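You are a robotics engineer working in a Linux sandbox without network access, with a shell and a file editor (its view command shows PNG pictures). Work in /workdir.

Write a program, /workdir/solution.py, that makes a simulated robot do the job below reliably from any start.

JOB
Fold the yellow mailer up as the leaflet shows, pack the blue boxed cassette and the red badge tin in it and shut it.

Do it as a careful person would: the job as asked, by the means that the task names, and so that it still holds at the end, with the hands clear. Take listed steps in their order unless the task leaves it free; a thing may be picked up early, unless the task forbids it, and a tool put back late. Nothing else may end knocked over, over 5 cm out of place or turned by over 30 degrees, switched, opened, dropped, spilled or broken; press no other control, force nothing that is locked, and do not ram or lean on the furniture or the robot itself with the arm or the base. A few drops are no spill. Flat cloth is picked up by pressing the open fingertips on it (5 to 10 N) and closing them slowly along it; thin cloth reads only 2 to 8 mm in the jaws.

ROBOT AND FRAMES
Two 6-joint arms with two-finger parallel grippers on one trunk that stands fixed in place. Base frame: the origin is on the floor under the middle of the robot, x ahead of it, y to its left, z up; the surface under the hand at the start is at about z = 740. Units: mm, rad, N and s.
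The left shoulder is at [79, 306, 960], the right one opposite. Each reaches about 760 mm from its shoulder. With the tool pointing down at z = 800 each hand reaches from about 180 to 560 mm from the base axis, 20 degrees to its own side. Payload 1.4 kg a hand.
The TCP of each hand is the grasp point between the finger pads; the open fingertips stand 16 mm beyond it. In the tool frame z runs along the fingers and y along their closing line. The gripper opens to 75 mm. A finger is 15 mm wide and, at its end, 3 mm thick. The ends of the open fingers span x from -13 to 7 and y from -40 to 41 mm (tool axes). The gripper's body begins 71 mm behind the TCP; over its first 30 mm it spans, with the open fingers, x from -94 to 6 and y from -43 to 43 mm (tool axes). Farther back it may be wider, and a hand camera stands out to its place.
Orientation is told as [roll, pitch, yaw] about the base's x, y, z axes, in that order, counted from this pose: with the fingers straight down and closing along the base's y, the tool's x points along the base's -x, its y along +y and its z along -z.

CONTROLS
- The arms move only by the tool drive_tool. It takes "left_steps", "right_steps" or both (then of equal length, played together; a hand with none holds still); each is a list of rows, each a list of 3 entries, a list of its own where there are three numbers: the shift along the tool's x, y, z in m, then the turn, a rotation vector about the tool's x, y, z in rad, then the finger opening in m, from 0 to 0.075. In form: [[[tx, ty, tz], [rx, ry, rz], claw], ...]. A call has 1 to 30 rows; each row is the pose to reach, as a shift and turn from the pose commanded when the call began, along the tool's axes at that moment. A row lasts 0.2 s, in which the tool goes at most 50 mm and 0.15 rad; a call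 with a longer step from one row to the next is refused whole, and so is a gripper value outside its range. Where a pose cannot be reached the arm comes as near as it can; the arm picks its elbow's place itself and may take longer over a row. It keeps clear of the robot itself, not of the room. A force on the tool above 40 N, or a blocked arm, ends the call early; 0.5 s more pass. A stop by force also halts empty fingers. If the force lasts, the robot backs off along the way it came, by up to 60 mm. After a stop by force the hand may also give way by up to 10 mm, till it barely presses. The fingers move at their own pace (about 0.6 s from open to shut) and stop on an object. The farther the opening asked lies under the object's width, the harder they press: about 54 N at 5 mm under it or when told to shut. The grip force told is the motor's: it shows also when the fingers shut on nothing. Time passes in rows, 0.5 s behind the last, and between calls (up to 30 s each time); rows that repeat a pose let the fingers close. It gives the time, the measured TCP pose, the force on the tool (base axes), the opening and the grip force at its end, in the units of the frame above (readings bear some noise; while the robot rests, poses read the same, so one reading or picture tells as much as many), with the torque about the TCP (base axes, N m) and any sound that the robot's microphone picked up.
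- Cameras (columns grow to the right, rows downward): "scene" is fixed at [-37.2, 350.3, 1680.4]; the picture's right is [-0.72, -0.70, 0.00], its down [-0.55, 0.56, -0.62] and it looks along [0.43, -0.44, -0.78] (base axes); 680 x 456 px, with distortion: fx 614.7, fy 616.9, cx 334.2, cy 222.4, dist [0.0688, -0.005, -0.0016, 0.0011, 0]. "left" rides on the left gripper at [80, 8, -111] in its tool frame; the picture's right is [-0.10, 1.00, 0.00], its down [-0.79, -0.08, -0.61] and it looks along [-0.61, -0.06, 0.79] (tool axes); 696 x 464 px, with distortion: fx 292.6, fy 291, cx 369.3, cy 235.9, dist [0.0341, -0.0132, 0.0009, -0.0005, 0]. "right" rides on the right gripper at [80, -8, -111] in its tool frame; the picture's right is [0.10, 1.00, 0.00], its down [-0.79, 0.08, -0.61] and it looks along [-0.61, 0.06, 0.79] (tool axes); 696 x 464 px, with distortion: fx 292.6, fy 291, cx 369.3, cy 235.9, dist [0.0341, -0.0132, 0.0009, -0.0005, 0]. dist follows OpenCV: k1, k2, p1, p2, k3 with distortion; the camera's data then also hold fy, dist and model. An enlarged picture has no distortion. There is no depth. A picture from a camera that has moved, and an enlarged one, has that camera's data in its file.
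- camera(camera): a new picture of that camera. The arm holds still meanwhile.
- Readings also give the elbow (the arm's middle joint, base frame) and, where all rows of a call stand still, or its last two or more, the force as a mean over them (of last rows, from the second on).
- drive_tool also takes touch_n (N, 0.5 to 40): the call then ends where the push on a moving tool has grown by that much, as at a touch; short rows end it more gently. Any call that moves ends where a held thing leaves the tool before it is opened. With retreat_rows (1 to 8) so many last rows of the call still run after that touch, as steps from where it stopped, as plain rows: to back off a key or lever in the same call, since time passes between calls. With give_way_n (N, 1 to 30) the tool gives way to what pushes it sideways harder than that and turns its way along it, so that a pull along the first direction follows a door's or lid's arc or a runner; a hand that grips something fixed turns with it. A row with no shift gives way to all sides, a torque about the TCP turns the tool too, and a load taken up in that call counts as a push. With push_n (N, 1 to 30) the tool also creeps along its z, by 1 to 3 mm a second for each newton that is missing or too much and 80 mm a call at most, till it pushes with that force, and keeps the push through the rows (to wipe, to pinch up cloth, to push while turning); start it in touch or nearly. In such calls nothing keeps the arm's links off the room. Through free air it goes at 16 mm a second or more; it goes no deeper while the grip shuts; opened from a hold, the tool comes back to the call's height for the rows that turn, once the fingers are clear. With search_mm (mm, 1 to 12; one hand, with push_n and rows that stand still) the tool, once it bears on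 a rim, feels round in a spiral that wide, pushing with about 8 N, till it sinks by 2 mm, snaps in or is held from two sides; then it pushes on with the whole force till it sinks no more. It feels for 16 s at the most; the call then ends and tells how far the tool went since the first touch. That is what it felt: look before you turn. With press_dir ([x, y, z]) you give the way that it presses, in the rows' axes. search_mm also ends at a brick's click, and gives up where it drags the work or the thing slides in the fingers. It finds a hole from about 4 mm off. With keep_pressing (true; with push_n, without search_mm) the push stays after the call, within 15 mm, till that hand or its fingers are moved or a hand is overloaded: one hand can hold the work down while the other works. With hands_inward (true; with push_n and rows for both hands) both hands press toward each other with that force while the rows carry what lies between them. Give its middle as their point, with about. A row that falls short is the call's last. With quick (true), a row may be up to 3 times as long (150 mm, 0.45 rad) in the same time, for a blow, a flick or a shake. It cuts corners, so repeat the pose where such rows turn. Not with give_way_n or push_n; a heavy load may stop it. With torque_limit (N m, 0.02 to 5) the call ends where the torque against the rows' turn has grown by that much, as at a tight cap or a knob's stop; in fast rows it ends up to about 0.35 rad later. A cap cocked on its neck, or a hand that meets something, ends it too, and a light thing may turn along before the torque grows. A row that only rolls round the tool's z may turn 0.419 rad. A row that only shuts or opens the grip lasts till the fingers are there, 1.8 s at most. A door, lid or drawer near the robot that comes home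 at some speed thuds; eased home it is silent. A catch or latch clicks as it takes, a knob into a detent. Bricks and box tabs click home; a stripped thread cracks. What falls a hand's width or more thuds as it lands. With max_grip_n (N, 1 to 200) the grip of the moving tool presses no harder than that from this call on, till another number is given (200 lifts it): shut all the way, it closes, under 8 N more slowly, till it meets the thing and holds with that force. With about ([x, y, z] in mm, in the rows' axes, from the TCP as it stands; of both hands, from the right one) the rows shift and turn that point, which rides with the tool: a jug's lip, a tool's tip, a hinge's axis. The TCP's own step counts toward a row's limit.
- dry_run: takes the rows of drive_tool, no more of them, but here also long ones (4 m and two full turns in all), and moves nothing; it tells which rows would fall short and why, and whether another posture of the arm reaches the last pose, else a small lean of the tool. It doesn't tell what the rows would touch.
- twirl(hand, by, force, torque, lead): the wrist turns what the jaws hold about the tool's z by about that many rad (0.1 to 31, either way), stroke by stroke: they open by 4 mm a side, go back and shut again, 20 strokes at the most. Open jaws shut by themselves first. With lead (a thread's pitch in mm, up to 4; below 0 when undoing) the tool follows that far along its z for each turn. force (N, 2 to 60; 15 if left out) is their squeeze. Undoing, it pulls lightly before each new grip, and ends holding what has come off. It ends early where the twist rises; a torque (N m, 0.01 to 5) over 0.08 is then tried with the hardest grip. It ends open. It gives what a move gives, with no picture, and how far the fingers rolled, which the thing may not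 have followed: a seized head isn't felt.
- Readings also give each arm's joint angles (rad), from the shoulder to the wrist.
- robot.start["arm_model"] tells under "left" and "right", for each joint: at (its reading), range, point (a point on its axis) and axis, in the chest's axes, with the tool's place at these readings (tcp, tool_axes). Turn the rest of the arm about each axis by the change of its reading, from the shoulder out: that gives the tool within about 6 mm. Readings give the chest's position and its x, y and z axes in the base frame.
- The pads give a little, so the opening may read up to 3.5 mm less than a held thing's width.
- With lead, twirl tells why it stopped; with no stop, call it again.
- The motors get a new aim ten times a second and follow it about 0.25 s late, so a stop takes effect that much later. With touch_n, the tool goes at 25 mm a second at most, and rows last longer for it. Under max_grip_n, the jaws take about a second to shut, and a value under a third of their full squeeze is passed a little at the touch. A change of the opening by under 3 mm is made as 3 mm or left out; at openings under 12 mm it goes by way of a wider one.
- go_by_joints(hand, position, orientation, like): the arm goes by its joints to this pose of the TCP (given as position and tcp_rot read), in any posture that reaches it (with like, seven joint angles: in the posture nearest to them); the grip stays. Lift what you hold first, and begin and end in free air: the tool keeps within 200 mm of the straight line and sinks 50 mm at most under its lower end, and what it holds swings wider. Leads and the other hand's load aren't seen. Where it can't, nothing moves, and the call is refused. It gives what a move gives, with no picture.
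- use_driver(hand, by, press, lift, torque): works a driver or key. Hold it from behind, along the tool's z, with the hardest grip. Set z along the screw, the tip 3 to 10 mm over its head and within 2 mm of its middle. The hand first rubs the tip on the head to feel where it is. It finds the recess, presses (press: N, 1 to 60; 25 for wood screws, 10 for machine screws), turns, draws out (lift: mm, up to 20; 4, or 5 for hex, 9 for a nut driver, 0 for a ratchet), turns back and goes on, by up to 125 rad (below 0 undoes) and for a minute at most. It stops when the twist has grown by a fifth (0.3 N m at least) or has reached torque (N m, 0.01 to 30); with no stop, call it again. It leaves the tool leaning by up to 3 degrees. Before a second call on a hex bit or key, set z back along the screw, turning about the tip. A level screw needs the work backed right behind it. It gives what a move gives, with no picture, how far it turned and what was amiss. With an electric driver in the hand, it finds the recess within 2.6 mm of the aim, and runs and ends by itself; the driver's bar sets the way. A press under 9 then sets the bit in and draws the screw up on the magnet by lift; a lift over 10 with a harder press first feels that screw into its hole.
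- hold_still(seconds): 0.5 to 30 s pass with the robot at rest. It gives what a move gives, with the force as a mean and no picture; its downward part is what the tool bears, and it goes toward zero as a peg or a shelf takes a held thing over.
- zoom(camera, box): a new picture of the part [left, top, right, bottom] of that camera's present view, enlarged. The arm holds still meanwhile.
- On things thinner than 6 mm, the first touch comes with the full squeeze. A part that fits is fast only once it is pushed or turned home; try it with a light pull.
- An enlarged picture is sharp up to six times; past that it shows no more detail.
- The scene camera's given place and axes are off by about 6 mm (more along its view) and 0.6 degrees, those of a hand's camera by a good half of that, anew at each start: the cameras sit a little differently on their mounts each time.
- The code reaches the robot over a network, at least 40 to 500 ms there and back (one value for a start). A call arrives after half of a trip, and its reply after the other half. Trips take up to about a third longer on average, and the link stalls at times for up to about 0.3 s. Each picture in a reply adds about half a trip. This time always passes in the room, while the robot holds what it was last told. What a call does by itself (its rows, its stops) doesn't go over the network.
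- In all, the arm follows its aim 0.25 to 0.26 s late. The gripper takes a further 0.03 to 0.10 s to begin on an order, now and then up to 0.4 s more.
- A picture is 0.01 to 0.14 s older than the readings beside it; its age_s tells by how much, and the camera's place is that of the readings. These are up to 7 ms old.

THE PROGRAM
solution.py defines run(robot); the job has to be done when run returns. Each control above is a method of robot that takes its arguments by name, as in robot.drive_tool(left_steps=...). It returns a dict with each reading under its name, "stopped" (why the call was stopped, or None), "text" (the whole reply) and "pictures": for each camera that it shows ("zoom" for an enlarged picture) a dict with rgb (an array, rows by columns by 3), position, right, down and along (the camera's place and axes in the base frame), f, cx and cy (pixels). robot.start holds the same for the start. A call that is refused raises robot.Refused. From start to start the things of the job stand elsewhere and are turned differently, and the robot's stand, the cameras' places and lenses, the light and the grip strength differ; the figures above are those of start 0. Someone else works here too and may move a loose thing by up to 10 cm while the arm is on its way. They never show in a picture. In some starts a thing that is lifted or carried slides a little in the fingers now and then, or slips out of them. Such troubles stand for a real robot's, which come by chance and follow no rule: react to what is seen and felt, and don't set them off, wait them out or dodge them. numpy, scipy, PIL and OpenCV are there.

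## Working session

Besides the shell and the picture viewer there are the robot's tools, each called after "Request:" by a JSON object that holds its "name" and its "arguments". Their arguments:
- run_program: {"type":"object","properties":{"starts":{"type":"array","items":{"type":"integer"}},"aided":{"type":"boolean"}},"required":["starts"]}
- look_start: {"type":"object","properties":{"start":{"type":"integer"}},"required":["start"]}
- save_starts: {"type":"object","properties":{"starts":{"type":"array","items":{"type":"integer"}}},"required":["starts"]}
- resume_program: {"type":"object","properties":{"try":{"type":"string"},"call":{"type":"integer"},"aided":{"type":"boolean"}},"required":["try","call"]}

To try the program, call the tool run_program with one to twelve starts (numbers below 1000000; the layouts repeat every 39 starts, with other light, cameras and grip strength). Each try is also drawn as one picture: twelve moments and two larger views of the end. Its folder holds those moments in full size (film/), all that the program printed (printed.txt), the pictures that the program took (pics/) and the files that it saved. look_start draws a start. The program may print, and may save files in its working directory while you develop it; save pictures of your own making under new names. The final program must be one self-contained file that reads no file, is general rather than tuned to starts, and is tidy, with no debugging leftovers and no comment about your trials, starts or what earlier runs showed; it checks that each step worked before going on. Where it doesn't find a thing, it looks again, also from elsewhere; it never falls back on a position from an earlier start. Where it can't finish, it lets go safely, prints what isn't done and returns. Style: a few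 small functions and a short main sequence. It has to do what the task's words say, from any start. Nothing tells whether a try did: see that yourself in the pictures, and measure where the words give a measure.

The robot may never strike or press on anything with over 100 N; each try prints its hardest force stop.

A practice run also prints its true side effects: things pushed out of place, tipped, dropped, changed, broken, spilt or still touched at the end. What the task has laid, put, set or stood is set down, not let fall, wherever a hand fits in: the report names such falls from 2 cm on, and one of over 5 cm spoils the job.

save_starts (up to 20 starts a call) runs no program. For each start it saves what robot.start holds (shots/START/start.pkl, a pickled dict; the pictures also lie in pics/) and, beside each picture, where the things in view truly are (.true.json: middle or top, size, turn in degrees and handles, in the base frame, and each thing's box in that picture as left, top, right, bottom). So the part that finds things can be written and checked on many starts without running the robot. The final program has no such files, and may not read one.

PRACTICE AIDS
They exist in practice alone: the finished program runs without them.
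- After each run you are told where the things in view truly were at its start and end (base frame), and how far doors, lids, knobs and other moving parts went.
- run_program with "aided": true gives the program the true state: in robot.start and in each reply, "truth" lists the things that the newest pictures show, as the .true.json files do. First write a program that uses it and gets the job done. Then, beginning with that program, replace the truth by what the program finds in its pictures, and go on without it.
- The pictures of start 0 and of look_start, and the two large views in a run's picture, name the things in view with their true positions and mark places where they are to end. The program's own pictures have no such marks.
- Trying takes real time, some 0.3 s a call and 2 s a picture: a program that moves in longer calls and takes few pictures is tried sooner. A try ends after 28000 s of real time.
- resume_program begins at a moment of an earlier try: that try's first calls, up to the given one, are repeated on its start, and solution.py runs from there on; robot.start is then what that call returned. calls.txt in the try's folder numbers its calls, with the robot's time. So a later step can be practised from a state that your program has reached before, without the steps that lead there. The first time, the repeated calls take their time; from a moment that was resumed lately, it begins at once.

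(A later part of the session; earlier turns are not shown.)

```bash
cd /workdir; cat dev/a_geom.py dev/c_rig.py
```

```text
import cv2
import numpy as np
from scipy.ndimage import map_coordinates
from scipy.spatial.transform import Rotation

X, Y, Z = np.eye(3)
TABLE = 740.0
HALF_CARD = 1.4


class Failed(Exception):
    """A step could not be done."""


# ---------------------------------------------------------------- frames (4 x 4; mm, degrees)

def unit(v):
    return np.asarray(v, float) / np.linalg.norm(v)


def frame(rot=None, pos=(0, 0, 0)):
    t = np.eye(4)
    t[:3, :3] = np.eye(3) if rot is None else rot
    t[:3, 3] = pos
    return t


def shift(x=0, y=0, z=0):
    return frame(pos=(x, y, z))


def turn(axis, angle, about=(0, 0, 0)):
    rot = cv2.Rodrigues(np.asarray(axis, float) * np.radians(angle))[0]
    return frame(rot, about - rot @ about)


def twist(v):
    """The small move given by a shift (mm) and a rotation vector (degrees)."""
    return frame(cv2.Rodrigues(np.radians(v[3:]))[0], v[:3])


def inv(t):
    return frame(t[:3, :3].T, -t[:3, :3].T @ t[:3, 3])


def carry(t, points):
    return np.asarray(points, float) @ t[:3, :3].T + t[:3, 3]


def rotvec(t):
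    return Rotation.from_matrix(t[:3, :3]).as_rotvec(degrees=True)


def apart(a, b):
    """Distance and angle between two frames."""
    return np.linalg.norm(a[:3, 3] - b[:3, 3]), np.linalg.norm(rotvec(inv(a) @ b))


def between(a, b, part):
    d = inv(a) @ b
    return a @ twist(np.r_[d[:3, 3], rotvec(d)] * part)


# ---------------------------------------------------------------- the mailer's die cut

def mirrored(half):
    return half + [(-x, y) for x, y in half[::-1] if x]


def die_cut():
    """Panel name -> parent, point on its crease, the crease's axis, outline in the flat blank.

    The blank's x runs along the box to its right, y toward the lid. Outlines run anticlockwise.
    """
    notch = [(11, -115.5), (10, -111), (7.7, -107.6), (4.4, -105.3), (0, -104.4)][::-1]
    panels = {
        'base': (None, (0, 0), X, mirrored([(83.2, -54), (83.2, 54)])),
        'front': ('base', (0, -54), -X, mirrored(notch + [(80, -115.5), (80, -54)])),
        'back': ('base', (0, 54), X, mirrored([(80, 54), (80, 114.8)])),
        'lid': ('back', (0, 114.8), X, mirrored([(72, 114.8), (72, 219.5)])),
        'tuck': ('lid', (0, 219.5), X, mirrored([(68, 219.5), (68, 250), (66.5, 260.2), (62, 268),
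                                                 (56.4, 272), (50, 274.5), (42, 275.2)]))}
    ear = [(80, 58), (126.3, 58), (130, 62), (130, 97.8), (105, 112), (80, 113.3)]
    wing = [(72, 117.5), (81, 119), (88.6, 122), (98, 128.2), (109.2, 139.6), (121.5, 156.8),
            (124.6, 162.3), (124.5, 195), (72, 213.4)]
    sides = {'front ear': ('front', 80, [(x, -y) for x, y in ear[::-1]]),
             'back ear': ('back', 80, ear),
             'wing': ('lid', 72, wing),
             'outer': ('base', 83.2, [(83.2, -55.6), (144.4, -55.6), (144.4, 55.6), (83.2, 55.6)]),
             'top': ('outer', 144.4, [(144.4, -52), (151, -52), (151, 52), (144.4, 52)]),
             'inner': ('top', 151, [(151, -51.8), (210.5, -48.6), (210.5, 48.6), (151, 51.8)])}
    for s in (1, -1):
        for name, (parent, x, outline) in sides.items():
            panels[name, s] = ((parent, s) if parent in sides else parent, (s * x, 0), -s * Y,
                               [(s * u, v) for u, v in outline[::s]])
    return {name: (parent, np.array([*point, 0.0]), axis, np.array(outline, float))
            for name, (parent, point, axis, outline) in panels.items()}


PANELS = die_cut()
NAMES = list(PANELS)
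SLOTS = [np.array([(x - 2.7, y - 11.6), (x - 2.7, y + 11.6), (x + 2.7, y + 11.6), (x + 2.7, y - 11.6)])
         for x in (-77, 77) for y in (-28.5, 28.5)]


def panel_map():
    """Which panel lies where in the flat blank: 2 cells a millimetre, -1 for none."""
    cells = np.full((1200, 1200), -1, np.int16)
    for k, (*_, outline) in enumerate(PANELS.values()):
        cv2.fillPoly(cells, [np.round(outline * 2 + 600).astype(np.int32)], k)
    return cells


PANEL_MAP = panel_map()


def panel_at(points):
    cell = np.clip(np.nan_to_num(points[..., :2]) * 2 + 600.5, 0, 1199).astype(int)
    return PANEL_MAP[cell[..., 1], cell[..., 0]]


CARD_POINTS = np.array([(x, y, 0.0) for x in range(-203, 210, 14) for y in range(-108, 275, 14)])
CARD_POINTS = CARD_POINTS[panel_at(CARD_POINTS) >= 0]


def edge_samples():
    """Points along the panels' edges, their outward normals, their panels, and the panels beyond."""
    found = []
    outlines = [(k, p[3]) for k, p in enumerate(PANELS.values())] + [(0, slot) for slot in SLOTS]
    for k, outline in outlines:
        for a, b in zip(outline, np.roll(outline, -1, 0)):
            count = int(np.linalg.norm(b - a) / 5 + 0.3)
            normal = unit([b[1] - a[1], a[0] - b[0], 0])
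            found += [(np.r_[a + (b - a) * (i + 0.5) / count, 0], normal, k) for i in range(count)]
    points, normals, owner = map(np.array, zip(*found))
    beyond = panel_at(points + normals)
    return points, normals, owner, np.where(beyond == owner, -1, beyond)


EDGE_POINTS, EDGE_NORMALS, EDGE_OWNER, EDGE_BEYOND = edge_samples()


def folded(base, angles):
    """Each panel's frame, which takes points of the flat blank to where they are now."""
    frames = {'base': base}
    for name, angle in zip(NAMES[1:], angles):
        parent, point, axis, _ = PANELS[name]
        frames[name] = frames[parent] @ turn(axis, angle, point)
    return frames


# ---------------------------------------------------------------- arms

TOOL_DOWN = np.diag([-1.0, 1.0, -1.0])
JOINTS = [0, 1, 3, 4, 5, 6]
TIP = 15.5


def read_pose(reply, hand):
    rot = Rotation.from_euler('xyz', reply[hand + '_tcp_rot']).as_matrix() @ TOOL_DOWN
    return frame(rot, reply[hand + '_position'])


def hand_hulls(gap):
    """Convex pieces of a hand in its tool frame: two fingers, the body, the wrist, the camera."""
    def block(xs, ys, zs):
        return np.array([(x, y, z) for x in xs for y in ys for z in zs], float)
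    finger = np.array([(7, 0, 16), (7, 3, 16), (-4, 0, 16), (-4, 3, 16), (7, 0, -71), (7, 25, -71),
                       (7, 25, -58), (-78, 0, -58), (-78, 25, -58), (-95, 0, -71), (-95, 25, -71)], float)
    return [(finger + (0, gap / 2, 0)) * (1, s, 1) for s in (1, -1)] + [
        block((-95, 7), (-45, 45), (-101, -61)), block((-76, -12), (-32, 32), (-260, -101)),
        block((62, 102), (-24, 24), (-135, -95)), block((-12, 70), (-12, 12), (-135, -112))]


class Chain:
    """One arm's kinematics; angles in degrees."""

    def __init__(self, model, chest):
        self.zero = np.degrees(model['at'])[JOINTS]
        self.limits = np.degrees(model['range'])[JOINTS].T
        self.points = np.array(model['point'])[JOINTS] + chest
        self.axes = np.array([unit(model['axis'][j]) for j in JOINTS])
        rot = Rotation.from_matrix(np.transpose(model['tool_axes'])).as_matrix()
        self.tool = frame(rot, np.add(model['tcp'], chest))

    def links(self, q):
        frames = [np.eye(4)]
        for axis, angle, point in zip(self.axes, q - self.zero, self.points):
            frames.append(frames[-1] @ turn(axis, angle, point))
        return frames[1:]

    def pose(self, q):
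        return self.links(q)[-1] @ self.tool

    def solve(self, goal, q):
        """Joint angles that reach a pose, sought from q on, and by how much they miss it."""
        for _ in range(40):
            links = self.links(q)
            now = links[-1] @ self.tool
            error = np.r_[(goal[:3, 3] - now[:3, 3]) / 4, rotvec(goal @ inv(now))]
            if abs(error).max() < 0.005:
                break
            axes = np.array([t[:3, :3] @ a for t, a in zip(links, self.axes)])
            arms = now[:3, 3] - np.array([carry(t, p) for t, p in zip(links, self.points)])
            jac = np.hstack([np.radians(np.cross(axes, arms)) / 4, axes]).T
            step = np.linalg.solve(jac.T @ jac + 1e-3 * np.eye(6), jac.T @ error)
            q = np.clip(q + step * min(1, 25 / abs(step).max()), *self.limits)
        return q, abs(error).max()


# ---------------------------------------------------------------- moving and looking

HANDS = ('left', 'right')
SIDE = {'left': 1, 'right': -1}
OTHER = {'left': 'right', 'right': 'left'}


def pose_at(spot, hand, point, lean=0, pitch=0, yaw=0, finger=0):
    """The tool pose with the fingertips at a point (ahead, to the hand's own side, up) from spot.

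    The hand leans to its own side, pitches toward its camera and yaws inward. With finger, the point
    is not between the tips but so far toward the outer one.
    """
    s = SIDE[hand]
    return (spot @ shift(point[0], s * point[1], point[2]) @ turn(Z, -s * yaw) @ turn(X, -s * lean)
            @ turn(Y, -pitch) @ frame(TOOL_DOWN) @ shift(-1.5, -s * finger, -TIP))


class Rig:
    """The robot, driven in true poses."""

    def __init__(self, robot):
        self.robot, self.world = robot, World(robot.start)
        self.note(robot.start)
        self.command = dict(self.joints)
        self.opening = {h: 75.0 for h in HANDS}
        self.carrying = False

    def note(self, reply):
        self.reply = reply
        self.gaps = {h: reply[h + '_finger_gap'] for h in HANDS}
        self.joints = {h: chain.solve(read_pose(reply, h), np.degrees(reply[h + '_joint angles'])[JOINTS])[0]
                       for h, chain in self.world.chains.items()}

    def pose(self, hand):
        return self.world.tool(hand, self.joints[hand])

    def tip(self, hand):
        return carry(self.pose(hand), (1.5, 0, TIP))

    def aim(self, hand):
        return self.world.tool(hand, self.command[hand])

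    def readings_for(self, hand, pose, near):
        """The joint readings at which the tool truly has this pose."""
        offsets = self.world.x[self.world.OFFSETS[hand]]
        q, miss = self.world.chains[hand].solve(pose, near + offsets)
        if miss > 1:
            raise Failed(f'the {hand} hand cannot reach {np.round(pose[:3, 3])}')
        return q - offsets

    def play(self, tracks, **options):
        """Plays rows of (joint readings, opening) for one hand or both. Tells why it stopped, if it did."""
        first = 0
        while first < len(next(iter(tracks.values()))):
            steps = {}
            for hand, track in tracks.items():
                chain, part = self.world.chains[hand], track[first:first + 30]
                moves = [inv(chain.pose(self.command[hand])) @ chain.pose(q) for q, _ in part]
                steps[hand + '_steps'] = [[(t[:3, 3] / 1000).tolist(), np.radians(rotvec(t)).tolist(), gap / 1000]
                                          for t, (_, gap) in zip(moves, part)]
                self.command[hand], self.opening[hand] = part[-1]
            self.note(self.robot.drive_tool(**steps, **options))
            stopped = self.reply['stopped']
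            short = [h for h in tracks if f'{h} hand out of reach' in self.reply['text']]
            self.command.update({h: self.joints[h] for h in (tracks if stopped else short)})
            if stopped and 'held thing' in stopped and not self.carrying:
                first += 1 + np.argmin([sum(abs(t[k][0] - self.joints[h]).sum() for h, t in tracks.items())
                                        for k in range(first, first + len(part))])
            elif stopped and 'touch_n' not in options:
                raise Failed(stopped)
            elif stopped or short:
                return stopped or 'out of reach'
            else:
                first += 30
        return None

    def move(self, speed=25, rest=0, left=None, right=None, **options):
        """Straight moves through waypoints, each a pose or (pose, opening); speed is in mm a row."""
        routes = {h: r if isinstance(r, list) else [r] for h, r in zip(HANDS, (left, right)) if r is not None}
        now = {h: (self.aim(h), self.opening[h]) for h in routes}
        tracks = {h: [] for h in routes}
        for k in range(max(map(len, routes.values()))):
            goals = {h: r[min(k, len(r) - 1)] for h, r in routes.items()}
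            goals = {h: g if isinstance(g, tuple) else (g, now[h][1]) for h, g in goals.items()}
            spans = np.array([apart(now[h][0], goals[h][0]) for h in routes])
            count = int(np.ceil(max(spans[:, 0].max() / speed, spans[:, 1].max() / min(7, 0.6 * speed), 0.01)))
            for h, track in tracks.items():
                (a, gap_a), (b, gap_b) = now[h], goals[h]
                for part in np.arange(1, count + 1) / count:
                    q = self.readings_for(h, between(a, b, part), track[-1][0] if track else self.command[h])
                    track.append((q, gap_a + (gap_b - gap_a) * part))
            now = goals
        return self.play({h: t + t[-1:] * rest for h, t in tracks.items()}, **options)

    def swing(self, left=None, right=None):
        """Goes through free air, joint by joint, to a pose or (pose, opening)."""
        goals = {h: g if isinstance(g, tuple) else (g, self.opening[h])
                 for h, g in zip(HANDS, (left, right)) if g is not None}
        ends = {h: self.readings_for(h, g[0], self.world.chains[h].zero) for h, g in goals.items()}
        count = 2
        for h, end in ends.items():
            poses = [self.world.chains[h].pose(q) for q in np.linspace(self.command[h], end, 11)]
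            count = max(count, int(np.ceil(10 * (np.array([apart(*p) for p in zip(poses, poses[1:])]) / (42, 7.5)).max())))
        self.play({h: [(q, goals[h][1]) for q in np.linspace(self.command[h], end, count + 1)[1:]]
                   for h, end in ends.items()}, **({} if self.carrying else {'max_grip_n': 200}))
        for h in ends:
            distance, angle = apart(self.pose(h), self.aim(h))
            if distance > 12 or angle > 5:
                self.command[h] = self.joints[h]

    def settle(self, hand, pose, within=2, gain=0.5):
        """Creeps on till the tool is at the pose. In free air it overshoots; against a load the gain may be 1."""
        for _ in range(3):
            error = pose[:3, 3] - self.pose(hand)[:3, 3]
            if np.linalg.norm(error) < within:
                break
            self.move(rest=1, **{hand: shift(*np.clip(gain * error, -12, 12)) @ self.aim(hand)})

    def press(self, hand, force, route=None, rest=7, **options):
        """Presses straight down, on the spot or along a route."""
        self.move(rest=rest, push_n=force, press_dir=(-self.aim(hand)[2, :3]).tolist(),
                  **{hand: self.aim(hand) if route is None else route}, **options)

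    def wait(self, seconds):
        self.note(self.robot.hold_still(seconds=seconds))

    def rebase(self, hand):
        """Pressing shifts the commanded pose by an unknown amount; this sets it anew, in free air."""
        pose = self.world.chains[hand].pose(self.joints[hand])
        self.command[hand] = self.joints[hand]
        angles = Rotation.from_matrix(pose[:3, :3] @ TOOL_DOWN).as_euler('xyz')
        self.note(self.robot.go_by_joints(hand=hand, position=pose[:3, 3].tolist(), orientation=angles.tolist()))

    def spot(self):
        """The mailer's frame, turned by quarter turns so that its x points away from the robot."""
        return self.world.box() @ turn(Z, -90 * np.round(self.world.x[2] / 90))

    def view(self, camera):
        """A new picture; the scene camera's is enlarged about the mailer."""
        if camera == 'scene':
            whole = View(camera, self.robot.start['pictures'][camera], self.joints, self.gaps)
            corners = [carry(t, np.c_[PANELS[n][3], 0 * PANELS[n][3][:, 0]]) for n, t in self.world.panels().items()]
            pixels = whole.project(self.world.camera(whole), np.concatenate(corners))
            box = np.r_[np.maximum(pixels.min(0) - 25, 0), np.minimum(pixels.max(0) + 25, whole.size)]
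            picture = self.robot.zoom(camera=camera, box=box.astype(int).tolist())['pictures']['zoom']
        else:
            picture = self.robot.camera(camera=camera)['pictures'][camera]
        return View(camera, picture, self.joints, self.gaps)

    def look(self, *cameras):
        return self.world.locate([self.view(c) for c in cameras])
```

```bash
cd /workdir; cat dev/d_fold.py
```

```text
# ---------------------------------------------------------------- basic handling

REACH_OF_TIP = 4.5
PIVOT = (0, 45, 0)


def polar(radius, angle):
    return radius * np.array([np.cos(np.radians(angle)), np.sin(np.radians(angle))])


def behind(radius, angle):
    """Where a fingertip is, seen along a crease, that holds a panel at this angle."""
    return polar(radius, angle) + polar(REACH_OF_TIP, angle - 90)


def stand_back(rig, *hands, out=180, height=160):
    """Takes hands to where they are out of the way and see the mailer."""
    spot = shift(*rig.world.box()[:3, 3])
    rig.swing(**{h: (pose_at(spot, h, (-40, out, height), lean=30, pitch=height / 4 - 35), 75) for h in hands})


def survey(rig, *cameras, moved=(5, 5, 2), **_):
    rig.world.doubt(np.arange(3), moved)
    return rig.look(*cameras)


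def raised(hand, pose, height):
    """A pose above another. The higher it is, the more it leans toward the shoulder: the wrist needs that."""
    tip = carry(pose, (0, 0, TIP))
    axis = np.cross(Z, (60, 300 * SIDE[hand], 0) - tip)
    return shift(z=height) @ turn(unit(axis), height * np.interp(np.linalg.norm(axis), (250, 350), (0, 0.14)), tip) @ pose


def come_down(rig, hand, pose, opening, height=90):
    """Brings a hand from above to just over a pose."""
    rig.swing(**{hand: (raised(hand, pose, height), opening)})
    rig.move(speed=30, rest=2, **{hand: shift(z=8) @ pose})
    rig.settle(hand, shift(z=8) @ pose)


def bear_down(rig, hand, force, **options):
    """Presses the fingertips on flat card, which also tells their true height."""
    rig.press(hand, force, **options)
    rig.world.touched(hand, rig.joints[hand], rig.gaps[hand], TABLE + 2 * HALF_CARD - force / 20)


def hold_down(rig, hand, pose, opening, force=22, height=90):
    come_down(rig, hand, pose, opening, height)
    bear_down(rig, hand, force, keep_pressing=True)


def let_up(rig, *hands, height=100):
    rig.move(speed=35, rest=1, **{h: raised(h, rig.aim(h), height) for h in hands})
    for hand in hands:
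        rig.rebase(hand)


def follow(rig, move, *hands):
    """Takes note of a move of the mailer and looks where it has got to."""
    box = move @ rig.world.box()
    rig.world.doubt(np.arange(3), (12, 12, 6), (*box[:2, 3], rotvec(box)[2]))
    stand_back(rig, *hands)
    survey(rig, *hands)


def touching(hand, point, back=0):
    """The pose with the fingertips at a point, as upright as the reach allows or, to push outward, tilted back."""
    lean = np.interp(-SIDE[hand] * point[1], (-100, 180), (12 * back, 34))
    pitch = np.interp(point[0], (310, 370, 600), (10 * back, 30 * back, 32))
    return pose_at(shift(*point), hand, (0, 0, 0), lean=lean, pitch=pitch)


def shove(rig, hand, force, points, back=0):
    """Slides pressed fingertips through points, and then eases their sideways pull."""
    aim = carry(rig.aim(hand), (1.5, 0, TIP))
    for point in [*points, points[-1], points[-1]]:
        to_go = (point - rig.tip(hand)) * (1, 1, 0)
        if np.linalg.norm(to_go) > 6:
            aim = np.maximum(aim + to_go, (300, -600, 0))
            rig.press(hand, force, touching(hand, aim, back), rest=1, speed=20)
    rig.press(hand, 6, touching(hand, np.r_[rig.tip(hand)[:2], aim[2]], back), rest=1, keep_pressing=hand == 'left')


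def plan_turn(box, pivot, by):
    """Where on the blank's rim the right fingertip turns it farthest about the pivot, and by how much."""
    rim = (EDGE_BEYOND < 0) & (EDGE_OWNER > 0)
    points = carry(box, EDGE_POINTS[rim] + 4 * EDGE_NORMALS[rim]) - HALF_CARD * Z
    radii = np.linalg.norm(points - pivot, axis=1)
    outward = (points - pivot) / radii[:, None]
    ways = np.sign(by) * np.cross(Z, outward)
    squareness = -np.sum(ways * (EDGE_NORMALS[rim] @ box[:3, :3].T), 1)

    def on_card(ahead, out):
        return panel_at(carry(inv(box), points + ahead * ways + out * outward)) >= 0
    usable = (radii > 110) & (squareness > 0.45)
    for out in (-8, 0, 8):
        usable &= ~on_card(-12, out) & np.any([on_card(ahead, out) for ahead in (8, 16, 24, 32)], 0)
    angles = np.linspace(0, by, 19)
    x, y, _ = np.array([carry(turn(Z, a, pivot), points) for a in angles]).T
    within = (x > max(310, pivot[0] - 90)) & (y < pivot[1] - 55) & (np.hypot(x - 60, y + 300) < 560)
    steps = within.cumprod(1).sum(1) * usable
    best = np.argmax((steps - 1) * (radii + 300 * squareness))
    if steps[best] < 2:
        raise Failed('no edge of the blank can be pushed')
    return points[best], radii[best], angles[steps[best] - 1]


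def turn_blank(rig, by):
    """Turns the flat blank about the left fingertips by pushing on its rim with the right ones."""
    pivot = rig.tip('left')
    point, radius, by = plan_turn(rig.world.box(), pivot, by)

    def place(angle, lead):
        return carry(turn(Z, angle + np.sign(by) * np.degrees(lead / radius), pivot), point)
    come_down(rig, 'right', touching('right', place(0, -12), by > 0), 0, 70)
    rig.press('right', 6)
    rig.world.touched('right', rig.joints['right'], 0, TABLE - 0.3)
    print('turn', by, 'at', carry(inv(rig.world.box()), point))
    shove(rig, 'right', 6, [place(a, 9) for a in np.linspace(0, by, 2 + int(abs(by) / 18))[1:]], by > 0)
    let_up(rig, 'right', height=70)
    return turn(Z, by, pivot)


def drag_blank(rig, by):
    shove(rig, 'left', 10, [rig.tip('left') + by + 5 * unit(by)])
    return shift(*by)


def slide_blank(rig, goal):
    """Brings the flat blank to a place: the left hand drags it and is the pivot about which the right turns it."""
    stand_back(rig, 'right')
    hold_down(rig, 'left', touching('left', carry(rig.world.box(), PIVOT)), 0, 7)
    for _ in range(9):
        now = rig.world.box()
        off, by = carry(goal, PIVOT) - carry(now, PIVOT), rotvec(goal @ inv(now))[2]
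        if np.linalg.norm(off) > 18:
            follow(rig, drag_blank(rig, off), 'right')
        elif abs(by) > 7:
            follow(rig, turn_blank(rig, by), 'right')
        else:
            return let_up(rig, 'left')
    raise Failed('the blank does not follow the fingers')


def turn_box(rig, goal):
    """Takes the mailer by its upright front wall to a new place."""
    now, tilt = rig.world.box(), 90 - rig.world.angle('front')
    out, height = polar(42, 90 - tilt)
    grip = pose_at(now @ turn(Z, 180), 'right', (-35, -54 - out, height), lean=-tilt)
    stand_back(rig, 'left', out=350)
    come_down(rig, 'right', grip, 40, 200)
    rig.move(rest=6, max_grip_n=30, right=(grip, 0))
    by, middle = rotvec(goal @ inv(now))[2], now[:3, 3]
    moves = [shift(*(goal[:3, 3] - middle) * part + 2 * Z) @ turn(Z, by * part, middle) for part in np.linspace(0, 1, 7)]
    rig.move(speed=15, rest=1, right=[m @ grip for m in moves] + [goal @ inv(now) @ grip])
    rig.move(rest=3, right=(rig.aim('right'), 40))
    rig.move(right=raised('right', rig.aim('right'), 100))
    rig.world.doubt(2 + NAMES.index('front'), 2)
    follow(rig, goal @ inv(now), *HANDS)


def pinch_up(rig, name, ahead, roll=50):
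    """Gives a flat flap a first bend: one fingertip presses inside its crease, the other lifts its edge."""
    hand, world = 'right', rig.world
    _, crease, axis, outline = PANELS[name]
    outward = np.cross(Z, axis)
    width = (outline @ outward[:2]).max() - crease @ outward

    def pinch(angle, opening):
        spot = rig.spot()
        inside = carry(inv(spot) @ world.box(), crease - 8 * outward)[1] * SIDE[hand]
        return pose_at(spot, hand, (ahead, inside, HALF_CARD), lean=-np.sign(inside) * angle,
                       finger=-np.sign(inside) * opening / 2)
    rig.swing(**{hand: (raised(hand, pinch(-2.4, 75), 60), 75)})
    survey(rig, hand, moved=(2, 2, 0.5))
    come_down(rig, hand, pinch(-2.4, 75), 75, 25)
    lag = rig.aim(hand) @ inv(pinch(-2.4, 75))
    rig.press(hand, 20, rest=8)
    rig.move(rest=8, max_grip_n=14, **{hand: (lag @ pinch(-2.4, width + 8), width - 12)})
    rig.press(hand, 20, [lag @ pinch(a, width + 8) for a in (-1.8, -1.2, -0.6, 0, 0.5, 1, 2, 3, 5, 8)], rest=0)
    rig.press(hand, 20, [lag @ pinch(a, width + 6) for a in np.linspace(14, roll, 7)], rest=0)
    rig.move(rest=3, **{hand: (shift(z=10) @ lag @ pinch(roll, 75), 75)})
    rig.move(**{hand: [shift(z=45) @ lag @ pinch(roll / 2, 75), raised(hand, lag @ pinch(0, 75), 80)]})
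    rig.rebase(hand)
    world.expect(name, max(20, world.angle(name)), 10)
    survey(rig, hand)


def lift_flap(rig, name, ahead):
    for _ in range(4):
        pinch_up(rig, name, ahead)
        if rig.world.angle(name) > 18:
            return
    raise Failed(f'the {name} flap does not come up')


# ---------------------------------------------------------------- front and back walls

def bend_wall(rig, name, hand, angle):
    """Pushes the front or the back wall over to an angle while the other hand holds the base down."""
    world, holder = rig.world, OTHER[hand]
    stand_back(rig, *HANDS, height=160 if name == 'back' else 240)
    if name == 'back':
        hold_down(rig, holder, pose_at(rig.spot(), holder, (-30, 18, 0), lean=25), 0, 18)
    else:
        come_down(rig, holder, pose_at(rig.spot(), holder, (-30, -12, 30)), 0, 210)
        rig.move(rest=1, **{holder: pose_at(rig.spot(), holder, (-30, 15, 8))})
        bear_down(rig, holder, 18, keep_pressing=True)
    survey(rig, hand, moved=(8, 8, 2))
    spot, now = rig.spot(), world.angle(name)

    def tip(place):
        return pose_at(spot, hand, (-30, 54 + place[0], place[1]), lean=50)

    def push(*places, speed=14):
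        rig.move(speed=speed, rest=1, **{hand: [tip(p) for p in places]})

    def begin_at(place):
        rig.swing(**{hand: (raised(hand, tip(np.add(place, (20, 0))), 50), 0)})
        rig.move(**{hand: tip(place)})
        rig.settle(hand, tip(place))
    if name == 'front':
        begin_at((72, 11) if now < 45 else behind(50, now - 25))
        push((50, 11) if now < 45 else behind(50, now), behind(48, max(now, 40)))
    else:
        begin_at((235, 9))
        if now < 20:
            arc = [polar(r, a) for r, a in ((178, 32), (176, 50), (173, 70), (170, 95))]
            push((205, 9), (198, 45), (172, 50), *arc)
            push(*arc[::-1], (200, 70), (200, 14), speed=30)
        push((100, 14), behind(50, 35), behind(50, 60))
    push(*[behind(50, a) for a in np.linspace(80, angle, 6)])
    rig.settle(hand, tip(behind(50, angle)), gain=1)
    rig.wait(20)
    watch(rig, 'bent', hand)
    push(*[behind(50, a) for a in np.linspace(angle, 65, 6)[1:]], (90, 50), speed=20)
    world.expect(name, 0.67 * angle - 12, 6)
    for side in (1, -1):
        world.expect((name + ' ear', side), -15, 12)
    if name == 'back':
        world.expect('lid', -12, 10)
        world.doubt(2 + NAMES.index('tuck'), 8)
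    else:
        rig.move(**{holder: pose_at(spot, holder, (-30, -12, 40))})
    let_up(rig, holder, height=100 if name == 'back' else 200)
    stand_back(rig, *HANDS, height=240)
    survey(rig, *HANDS)


def set_crease(rig, name, bend, angle, wanted):
    """Bends a crease further and further till it stays within the wanted angles by itself."""
    for _ in range(4):
        bend(angle)
        rest = rig.world.angle(name)
        if rest > wanted[0]:
            return
        if rest > 45:
            angle = min(angle + (np.mean(wanted) - rest) / 0.7, 175)
    raise Failed(f'the {name} does not stay up')


# ---------------------------------------------------------------- ears and side walls

EAR = [3, 22, 50, 70, 135]
MAILER_SIDE = {'left': -1, 'right': 1}


def hold_base(rig, hand):
    hold_down(rig, hand, pose_at(rig.spot(), hand, (-20, 8, 0), lean=25, pitch=15), 0, 18, 100)


def release_base(rig, hand):
    let_up(rig, hand, height=100)
    rig.move(speed=40, **{hand: shift(y=130 * SIDE[hand]) @ rig.aim(hand)})
    stand_back(rig, hand)


def bend_ear(rig, hand, wall, angle):
    """Turns an ear in to an angle with the closed fingers."""
    spot, end = rig.spot(), 1 if wall == 'back' else -1
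    name = (wall + ' ear', MAILER_SIDE[hand])

    def tip(radius, turned, height=20):
        out, inward = behind(radius, turned)
        swung = np.interp(turned, EAR[3:], (0, 1)) * (end > 0)
        return pose_at(spot, hand, (end * (56 - inward), 80 + out, height), lean=47 - EAR[0] * swung,
                       pitch=EAR[1] * (end > 0) * (1 - swung), yaw=-EAR[2] * swung)
    first = rig.world.angle(name) - 35
    rig.swing(**{hand: (shift(y=SIDE[hand] * 70) @ tip(45, first, 70), 0)})
    rig.move(**{hand: tip(45, first)})
    rig.move(speed=12, rest=1, **{hand: [tip(38, a) for a in np.linspace(first + 20, angle, 9)]})
    rig.settle(hand, tip(38, angle), gain=1)
    watch(rig, 'bent', hand)
    rig.move(speed=14, **{hand: [tip(38, a) for a in np.linspace(angle, 50, 6)[1:]] + [shift(y=SIDE[hand] * 60) @ tip(45, 50, 80)]})
    rig.world.expect(name, 0.63 * angle - 15, 12)
    rig.world.doubt(2 + NAMES.index(wall), 3)
    stand_back(rig, hand)
    survey(rig, hand, moved=(3, 3, 2))


def tuck_edge(back, lid, tuck):
    """Where the tuck flap's edge is, seen along the creases from the middle of the base."""
    return (54, 0) + polar(60.8, back) + polar(104.7, back + lid) + polar(55.5, back + lid + tuck)


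def right_walls(rig):
    """Nudges the front and the back wall upright, the latter by the tuck flap, so that the ears lie low."""
    world, spot = rig.world, rig.spot()

    def front(ahead, height=46):
        return pose_at(spot, 'right', (ahead, 62, height), pitch=32, yaw=90)

    def back(edge, behind, beside=40):
        return pose_at(spot, 'right', (edge[0] + behind, beside, edge[1] - 25), lean=15, pitch=36)
    rig.swing(right=(shift(y=-40) @ front(-100, 90), 0))
    rig.move(speed=12, rest=2, right=[front(-100), front(-54)])
    rig.move(right=[front(-90), shift(y=-60) @ front(-90, 90)])
    lid, tuck = world.angle('lid'), world.angle('tuck')
    edges = [tuck_edge(*a) for a in np.linspace((world.angle('back'), lid, tuck), (92, lid + 14, tuck + 5), 4)]
    rig.swing(right=back(edges[0], 45, 190))
    rig.move(right=back(edges[0], 45))
    rig.move(speed=14, rest=2, right=[back(e, 22) for e in edges])
    watch(rig, 'back', 'right', 'left')
    rig.move(right=[back(edges[1], 45), back(edges[1], 45, 190)])
    for name, angle in (('front', 87), ('back', 87), ('lid', lid + 10)):
        world.expect(name, angle, 4)
    stand_back(rig, 'right')
    survey(rig, 'right', moved=(3, 3, 2))


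# The inner fingertip's distance from the middle and its height; the hand's lean, pitch and opening.
ROLL = [(222, 9, 45, 8, 0), (196, 9, 45, 8, 0), (191, 29, 45, 8, 0), (173, 52, 45, 12, 0), (153, 70, 45, 20, 0),
        (129, 86, 45, 25, 52), (93, 95, 45, 25, 52), (59, 89, 45, 25, 48), (45, 71, 32, 25, 48),
        (48, 47, 22, 25, 41), (60, 33, 12, 25, 26), (69, 29, 5, 25, 16), (74, 28, 0, 25, 10)]


def roll_side(rig, hand):
    """Lifts a side strip and rolls it over the ears: the inner finger folds, the outer one backs the wall."""
    spot, side = rig.spot(), MAILER_SIDE[hand]
    route = [(pose_at(spot, hand, (-5, out, height), lean=lean, pitch=pitch, finger=-opening / 2), opening)
             for out, height, lean, pitch, opening in ROLL]
    rig.swing(**{hand: (raised(hand, route[0][0], 80), 0)})
    rig.move(**{hand: route[0]})
    rig.settle(hand, route[0][0])
    rig.move(speed=10, **{hand: route[1:5]})
    watch(rig, 'lifted', hand)
    rig.move(speed=8, rest=1, **{hand: route[5:8]})
    watch(rig, 'up', hand)
    rig.move(speed=6, rest=1, max_grip_n=20, **{hand: route[8:10]})
    watch(rig, 'over', hand)
    rig.move(speed=6, rest=1, **{hand: route[10:]})
    watch(rig, 'down', hand)
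    pose = route[-1][0]
    rig.move(rest=6, max_grip_n=45, **{hand: (pose, 0)})
    watch(rig, 'squeezed', hand)
    rig.move(rest=3, **{hand: (pose, 30)})
    rig.move(**{hand: shift(-30, 0, 70) @ pose})
    for name in ('outer', 'top', 'inner', 'front ear', 'back ear'):
        rig.world.expect((name, side), 90, 3)
    stand_back(rig, hand)
    survey(rig, hand, moved=(3, 3, 2))


def lying(x, y, yaw):
    return shift(x, y, TABLE + HALF_CARD) @ turn(Z, yaw)


def prepare(rig, ahead, limit):
    middle = min(-110, limit - 375)
    slide_blank(rig, lying(ahead - 45, middle, -90))
    stand_back(rig, 'left', out=400)
    for side in (1, -1):
        lift_flap(rig, ('inner', side), 0)
    slide_blank(rig, lying(ahead, middle + 45, 180))
    stand_back(rig, 'left', out=300)
    lift_flap(rig, 'front', -35)
    lift_flap(rig, 'tuck', -10)


def raise_walls(rig):
    for name, hand in (('back', 'right'), ('front', 'left')):
        set_crease(rig, name, lambda angle: bend_wall(rig, name, hand, angle), 152, (80, 90))


def fold_ears(rig, hand):
    for wall in ('front', 'back'):
        set_crease(rig, (wall + ' ear', MAILER_SIDE[hand]), lambda angle: bend_ear(rig, hand, wall, angle), 155, (55, 90))


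def fold_sides(rig):
    hold_base(rig, 'right')
    fold_ears(rig, 'left')
    release_base(rig, 'right')
    hold_base(rig, 'left')
    fold_ears(rig, 'right')
    right_walls(rig)
    roll_side(rig, 'right')
    release_base(rig, 'left')
    hold_base(rig, 'right')
    roll_side(rig, 'left')
    release_base(rig, 'right')
```

```bash
cd /workdir; cat dev/x5.py dev/x4.py dev/x_common.py dev/e_pack.py dev/dbg.py; cat build.sh
```

```text
def run(robot):
    rig, c = resumed(robot, ('031_start1', 271)); W = rig.world
    try:
        let_up(rig, 'left', height=110); stand_back(rig, 'left')
        hold_base(rig, 'left')
        right_walls(rig)
        roll_side(rig, 'right')
        release_base(rig, 'left')
        hold_base(rig, 'right')
        roll_side(rig, 'left')
        release_base(rig, 'right')
    except Failed as e:
        print('FAILED', e)
    rig.robot.hold_still(seconds=0.5)


def run(robot):
    rig = begin(robot); W = rig.world
    try:
        calibrate_aided(rig)
        tin, stand = TRUTH['red badge tin']['centre'], TRUTH['blue boxed cassette']['centre']
        ahead = max(375, min(W.x[0], tin[0]) - 25)
        middle, last = min(-110, stand[1] - 375), min(-55, stand[1] - 405)
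        stand_back(rig, *HANDS)
        rig.swing(right=pose_at(shift(*tin), 'right', (0, 0, 100))); rig.robot.camera(camera='right')
        park_tin(rig, TRUTH['red badge tin']['centre'], min(middle - 300, last - 280))
        prepare(rig, ahead, stand[1])
        raise_walls(rig)
        turn_box(rig, lying(ahead, last, -90))
    except Failed as e:
        print('FAILED', e)
    rig.robot.hold_still(seconds=0.5)


def calibrate_aided(rig):
    W = rig.world
    m = TRUTH['yellow mailer']; W.x[:3] = *m['centre'][:2], m['yaw']
    c = np.r_[W.x[:2], TABLE]
    for lean, yaw, out, up in ((0, 10, 130, 130), (25, 70, 140, 90), (-5, 0, 130, 60)):
        goals = {h: shift(*c + (-20, s * out, up)) @ turn(X, -s * lean) @ turn(Z, -s * yaw) @ frame(TOOL_DOWN) for h, s in SIDE.items()}
        rig.swing(**goals)
        vs = [rig.view(h) for h in HANDS]
        print([W.fit_fingertips(v) for v in vs], np.sum(list(W.fit(vs).values()), 0), W.x[:3])
    print(W.x[19:31], W.x[31:43])


def press(rig, hand, pose, depth=8):
    rig.move(**{hand: shift(z=12) @ pose})
    rig.settle(hand, shift(z=12) @ pose)
    rig.move(speed=6, rest=1, **{hand: shift(z=-12 - depth) @ rig.aim(hand)})


def lean_dir(x=0, y=0):
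    return unit((np.tan(np.radians(x)), np.tan(np.radians(y)), -1))


def st(rig, hand, tag):
    B = inv(rig.world.box()); g = rig.gaps[hand] / 2
    print(f'[{rig.robot.n}]', tag, 'tips', carry(B @ rig.pose(hand), [(1.5, -g, TIP), (1.5, g, TIP)]).ravel(), 'aim-pose', carry(B @ rig.aim(hand), (0, 0, TIP)) - carry(B @ rig.pose(hand), (0, 0, TIP)),
          'rot', rotvec(B @ rig.aim(hand) @ inv(B @ rig.pose(hand))), 'F', B[:3, :3] @ rig.reply[hand + '_ft_force'], 'gap', rig.gaps[hand], rig.reply[hand + '_grasp_force'])


# ---------------------------------------------------------------- tin and cassette

def park_tin(rig, tin, beyond):
    """Moves the tin to the right where it takes up room that the folding needs."""
    if tin[1] < beyond + 10:
        return
    start, end = (pose_at(shift(x, y, TABLE), 'right', (0, 0, 4)) for x, y in (tin[:2], (tin[0], beyond)))
    come_down(rig, 'right', shift(z=25) @ start, 75, 40)
    lag = rig.aim('right') @ inv(shift(z=33) @ start)
    rig.move(speed=12, rest=1, right=lag @ start)
    rig.move(rest=7, max_grip_n=20, right=(lag @ start, 40))
    rig.move(speed=15, rest=1, right=[shift(z=10) @ lag @ start, shift(z=10) @ lag @ end, lag @ end])
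    rig.move(rest=3, right=(lag @ end, 75))
    rig.move(right=shift(z=80) @ end)


def overlay(world, view, scale=1):
    im = np.clip(view.rgb, 0, 255)
    im = (255 * (im / 255) ** 0.8).astype(np.uint8)
    if scale != 1: im = cv2.resize(im, None, fx=scale, fy=scale, interpolation=cv2.INTER_CUBIC)
    mask = world.hand_mask(view)
    _, _, pixels, across = world.edges(view, mask, world.x, world.camera(view))
    if len(pixels):
        off, hit = find_edges(view, pixels, across, np.full(len(pixels), 3.0))
        for p, o, h in zip(pixels, off, hit):
            cv2.circle(im, tuple(np.round((p + .5) * scale - .5).astype(int)), 1, (0, 0, 255) if h and abs(o) < 1.8 else (255, 0, 0), -1)
    cs, _ = cv2.findContours(mask, cv2.RETR_LIST, cv2.CHAIN_APPROX_SIMPLE)
    cv2.drawContours(im, [(c * scale).astype(np.int32) for c in cs], -1, (0, 160, 0), 1)
    return im[..., ::-1]


import pickle, copy
np.set_printoptions(suppress=True, precision=1, linewidth=220)
TRUTH = {}


def short(n):
    return n if isinstance(n, str) else n[0] + ('R' if n[1] > 0 else 'L')


class Spy:
    """Wraps the robot in development: numbers calls, keeps the truth."""
    def __init__(self, robot):
        self._r = robot; self.start = robot.start; self.n = 0; self.Refused = robot.Refused; self.keep(robot.start)
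    def keep(self, r):
        if r.get('pictures') or self.n == 0:
            self.fresh = {t['name'].replace('yellow mailer ', ''): t for t in r.get('truth', [])}
            TRUTH.update(self.fresh)
    def __getattr__(self, name):
        def call(**kw):
            if RIG: record(RIG[0], self.n)
            self.n += 1
            r = getattr(self._r, name)(**kw)
            self.keep(r)
            odd = [l for l in r['text'].split('\n') if not l.startswith(('t:', 'left_', 'right_', 'chest', 'left joints', 'right joints', 'taken', 'stop')) and 'f, cx and cy' not in l]
            if odd or r['stopped']: print(f'   [{self.n}] {name}:', r['stopped'], '|', ' / '.join(odd)[:300])
            return r
        return call


def state(rig, tag=''):
    W = rig.world; s = f'[{rig.robot.n}] {tag}'
    for h in HANDS:
        B = inv(W.box())
        s += f' | {h[0]} tip {carry(B @ rig.pose(h), (1.5, 0, TIP))} aim {carry(B @ rig.aim(h), (1.5, 0, TIP))} dr {apart(rig.pose(h), rig.aim(h))[1]:.1f} F {B[:3,:3] @ rig.reply[h + "_ft_force"]} g {rig.gaps[h]}'
    print(s)


def truth(rig, tag=''):
    f = rig.robot.fresh
    print(f'[{rig.robot.n}] {tag} TRUTH', {k: t['now'] for k, t in f.items() if 'now' in t and abs(t['now']) > 0.5}, [(t['centre'], t['yaw'], t['tilt']) for k, t in f.items() if k == 'yellow mailer'])


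def snap(rig, tag, cams=('scene',)):
    vs = [rig.view(c) for c in cams]
    truth(rig, tag)
    return vs


def save_state(rig, name):
    pickle.dump(({k: v for k, v in rig.world.__dict__.items() if k != 'chains'}, rig.command, rig.opening, rig.robot.n), open(name, 'wb'))


import builtins
_LOG = open('log.txt', 'a') if __name__ != '__main__' else None
def print(*a, **k):
    builtins.print(*a, **k, file=_LOG, flush=True)

_view_init, _fit = View.__init__, World.fit
def _vi(self, camera, picture, joints, gaps):
    _view_init(self, camera, picture, joints, gaps); self.args = (camera, picture, joints, gaps)
View.__init__ = _vi
FITS = [0]
def _f(self, views, *a, **k):
    before = copy.deepcopy(self)
    out = _fit(self, views, *a, **k)
    if _LOG:
        FITS[0] += 1
        pickle.dump((before.__dict__ | {'chains': None}, [v.args for v in views], self.x, dict(TRUTH)), open(f'fit{FITS[0]:03d}.pkl', 'wb'))
        ims = [cv2.copyMakeBorder(i := overlay(self, v), 0, max(0, 464 - i.shape[0]), 0, 0, 0)[:464] for v in views]
        cv2.imwrite(f'fit{FITS[0]:03d}.jpg', np.hstack(ims))
    return out
World.fit = _f


_play = Rig.play
MOVES = []
def _p(self, tracks, **o):
    out = _play(self, tracks, **o)
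    if _LOG:
        with open('moves.pkl', 'ab') as f:
            pickle.dump(dict(n=self.robot.n, out=out, opts=o, command=dict(self.command), joints=dict(self.joints), raw={k: v for k, v in self.reply.items() if k not in ('pictures', 'truth')}, moved=list(tracks)), f)
    return out
Rig.play = _p


RIG = []
def record(rig, n):
    with open('states.pkl', 'ab') as f:
        pickle.dump((n, {k: v for k, v in rig.world.__dict__.items() if k != 'chains'}, {k: v for k, v in rig.__dict__.items() if k not in ('robot', 'world', 'reply')}), f)


def begin(robot):
    spy = Spy(robot)
    pickle.dump(robot.start, open('start.pkl', 'wb'))
    rig = Rig(spy); RIG.append(rig)
    return rig


def states_of(run):
    out = {}
    with open(f'/workdir/runs/{run}/states.pkl', 'rb') as f:
        while True:
            try: n, w, r = pickle.load(f)
            except EOFError: return out
            out[n] = w, r


def resumed(robot, *cands):
    q = np.concatenate([np.degrees(robot.start[h + '_joint angles'])[JOINTS] for h in HANDS])
    def d(c):
        j = states_of(c[0])[c[1]][1]['joints']
        return abs(np.concatenate([j[h] for h in HANDS]) - q).sum()
    c = min(cands, key=d)
    print('resumed', c, d(c))
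    return restore(robot, *c[:2]), c


def restore(robot, run, call):
    import shutil
    start = pickle.load(open(f'/workdir/runs/{run}/start.pkl', 'rb'))
    pickle.dump(start, open('start.pkl', 'wb'))
    spy = Spy(robot); now = spy.start; spy.start = start; spy.n = call
    rig = Rig(spy)
    with open(f'/workdir/runs/{run}/states.pkl', 'rb') as f:
        while True:
            n, w, r = pickle.load(f)
            if n == call: break
    rig.world.__dict__.update(w); rig.__dict__.update(r); rig.reply = now
    RIG.append(rig)
    return rig


TNAME = {'front': 'front wall', 'back': 'back wall', 'lid': 'lid', 'tuck': 'tuck flap'}
for _s, _w in ((1, 'right'), (-1, 'left')):
    TNAME.update({('front ear', _s): _w + ' front ear', ('back ear', _s): _w + ' back ear', ('wing', _s): _w + ' lid wing',
                  ('outer', _s): _w + ' outer wall', ('top', _s): _w + ' wall top', ('inner', _s): _w + ' inner wall'})
OVERRIDE = [True]
_look = Rig.look
def _l(self, *cams, **kw):
    seen = {}
    views = []
    for c in cams:
        views.append(self.view(c)); seen.update(self.robot.fresh)
    W = self.world
    out = W.locate(views, **kw)
    s = f'[{self.robot.n}] fit{FITS[0]} {"".join(c[0] for c in cams)} found {np.sum(list(out.values()), 0) if out else 0} box {W.x[:3]}'
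    m = seen.get('yellow mailer')
    if m:
        e = W.x[:3] - (*m['centre'][:2], m['yaw']); e[2] = (e[2] + 180) % 360 - 180
        s += f' err {e} tilt {m["tilt"]}'
        if OVERRIDE[0] and (abs(e) > (14, 14, 5)).any():
            W.x[:3] -= e; s += ' OVERRIDE'
    for n in NAMES[1:]:
        t = seen.get(TNAME[n])
        if t and (abs(t['now']) > 1.5 or abs(W.angle(n)) > 1.5):
            s += f' {short(n)} {W.angle(n):.0f}/{t["now"]:.0f}'
            if OVERRIDE[0] and abs(W.angle(n) - t['now']) > 4:
                W.expect(n, t['now'], 1); s += '!'
    print(s)
    return out
Rig.look = _l


def watch(rig, tag, hand, cam=None):
    B = inv(rig.spot()); g = rig.gaps[hand] / 2
    rig.robot.camera(camera=cam or hand)
    f = rig.robot.fresh
    print(f'[{rig.robot.n}]', tag, hand[0], 'tips', carry(B @ rig.pose(hand), [(1.5, -g, TIP), (1.5, g, TIP)]).ravel().round(), 'aim-pose', (carry(B @ rig.aim(hand), (0, 0, TIP)) - carry(B @ rig.pose(hand), (0, 0, TIP))).round(),
          'F', np.round(rig.reply[hand + '_ft_force']), 'gap', rig.gaps[hand], ' '.join(f'{short(n)}={f[TNAME[n]]["now"]:.0f}' for n in NAMES[1:] if TNAME[n] in f and abs(f[TNAME[n]]['now']) > 1.5),
          [(t['centre'], t['yaw'], t['tilt']) for k, t in f.items() if k == 'yellow mailer'])
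#!/bin/bash
# usage: build.sh main.py  -> solution.py (development build with dbg.py)
cd /workdir; cat dev/a_geom.py dev/b_vision.py dev/c_rig.py dev/d_fold.py dev/e_pack.py dev/dbg.py "$@" > solution.py; python3 -c "import ast;ast.parse(open('solution.py').read())"
```

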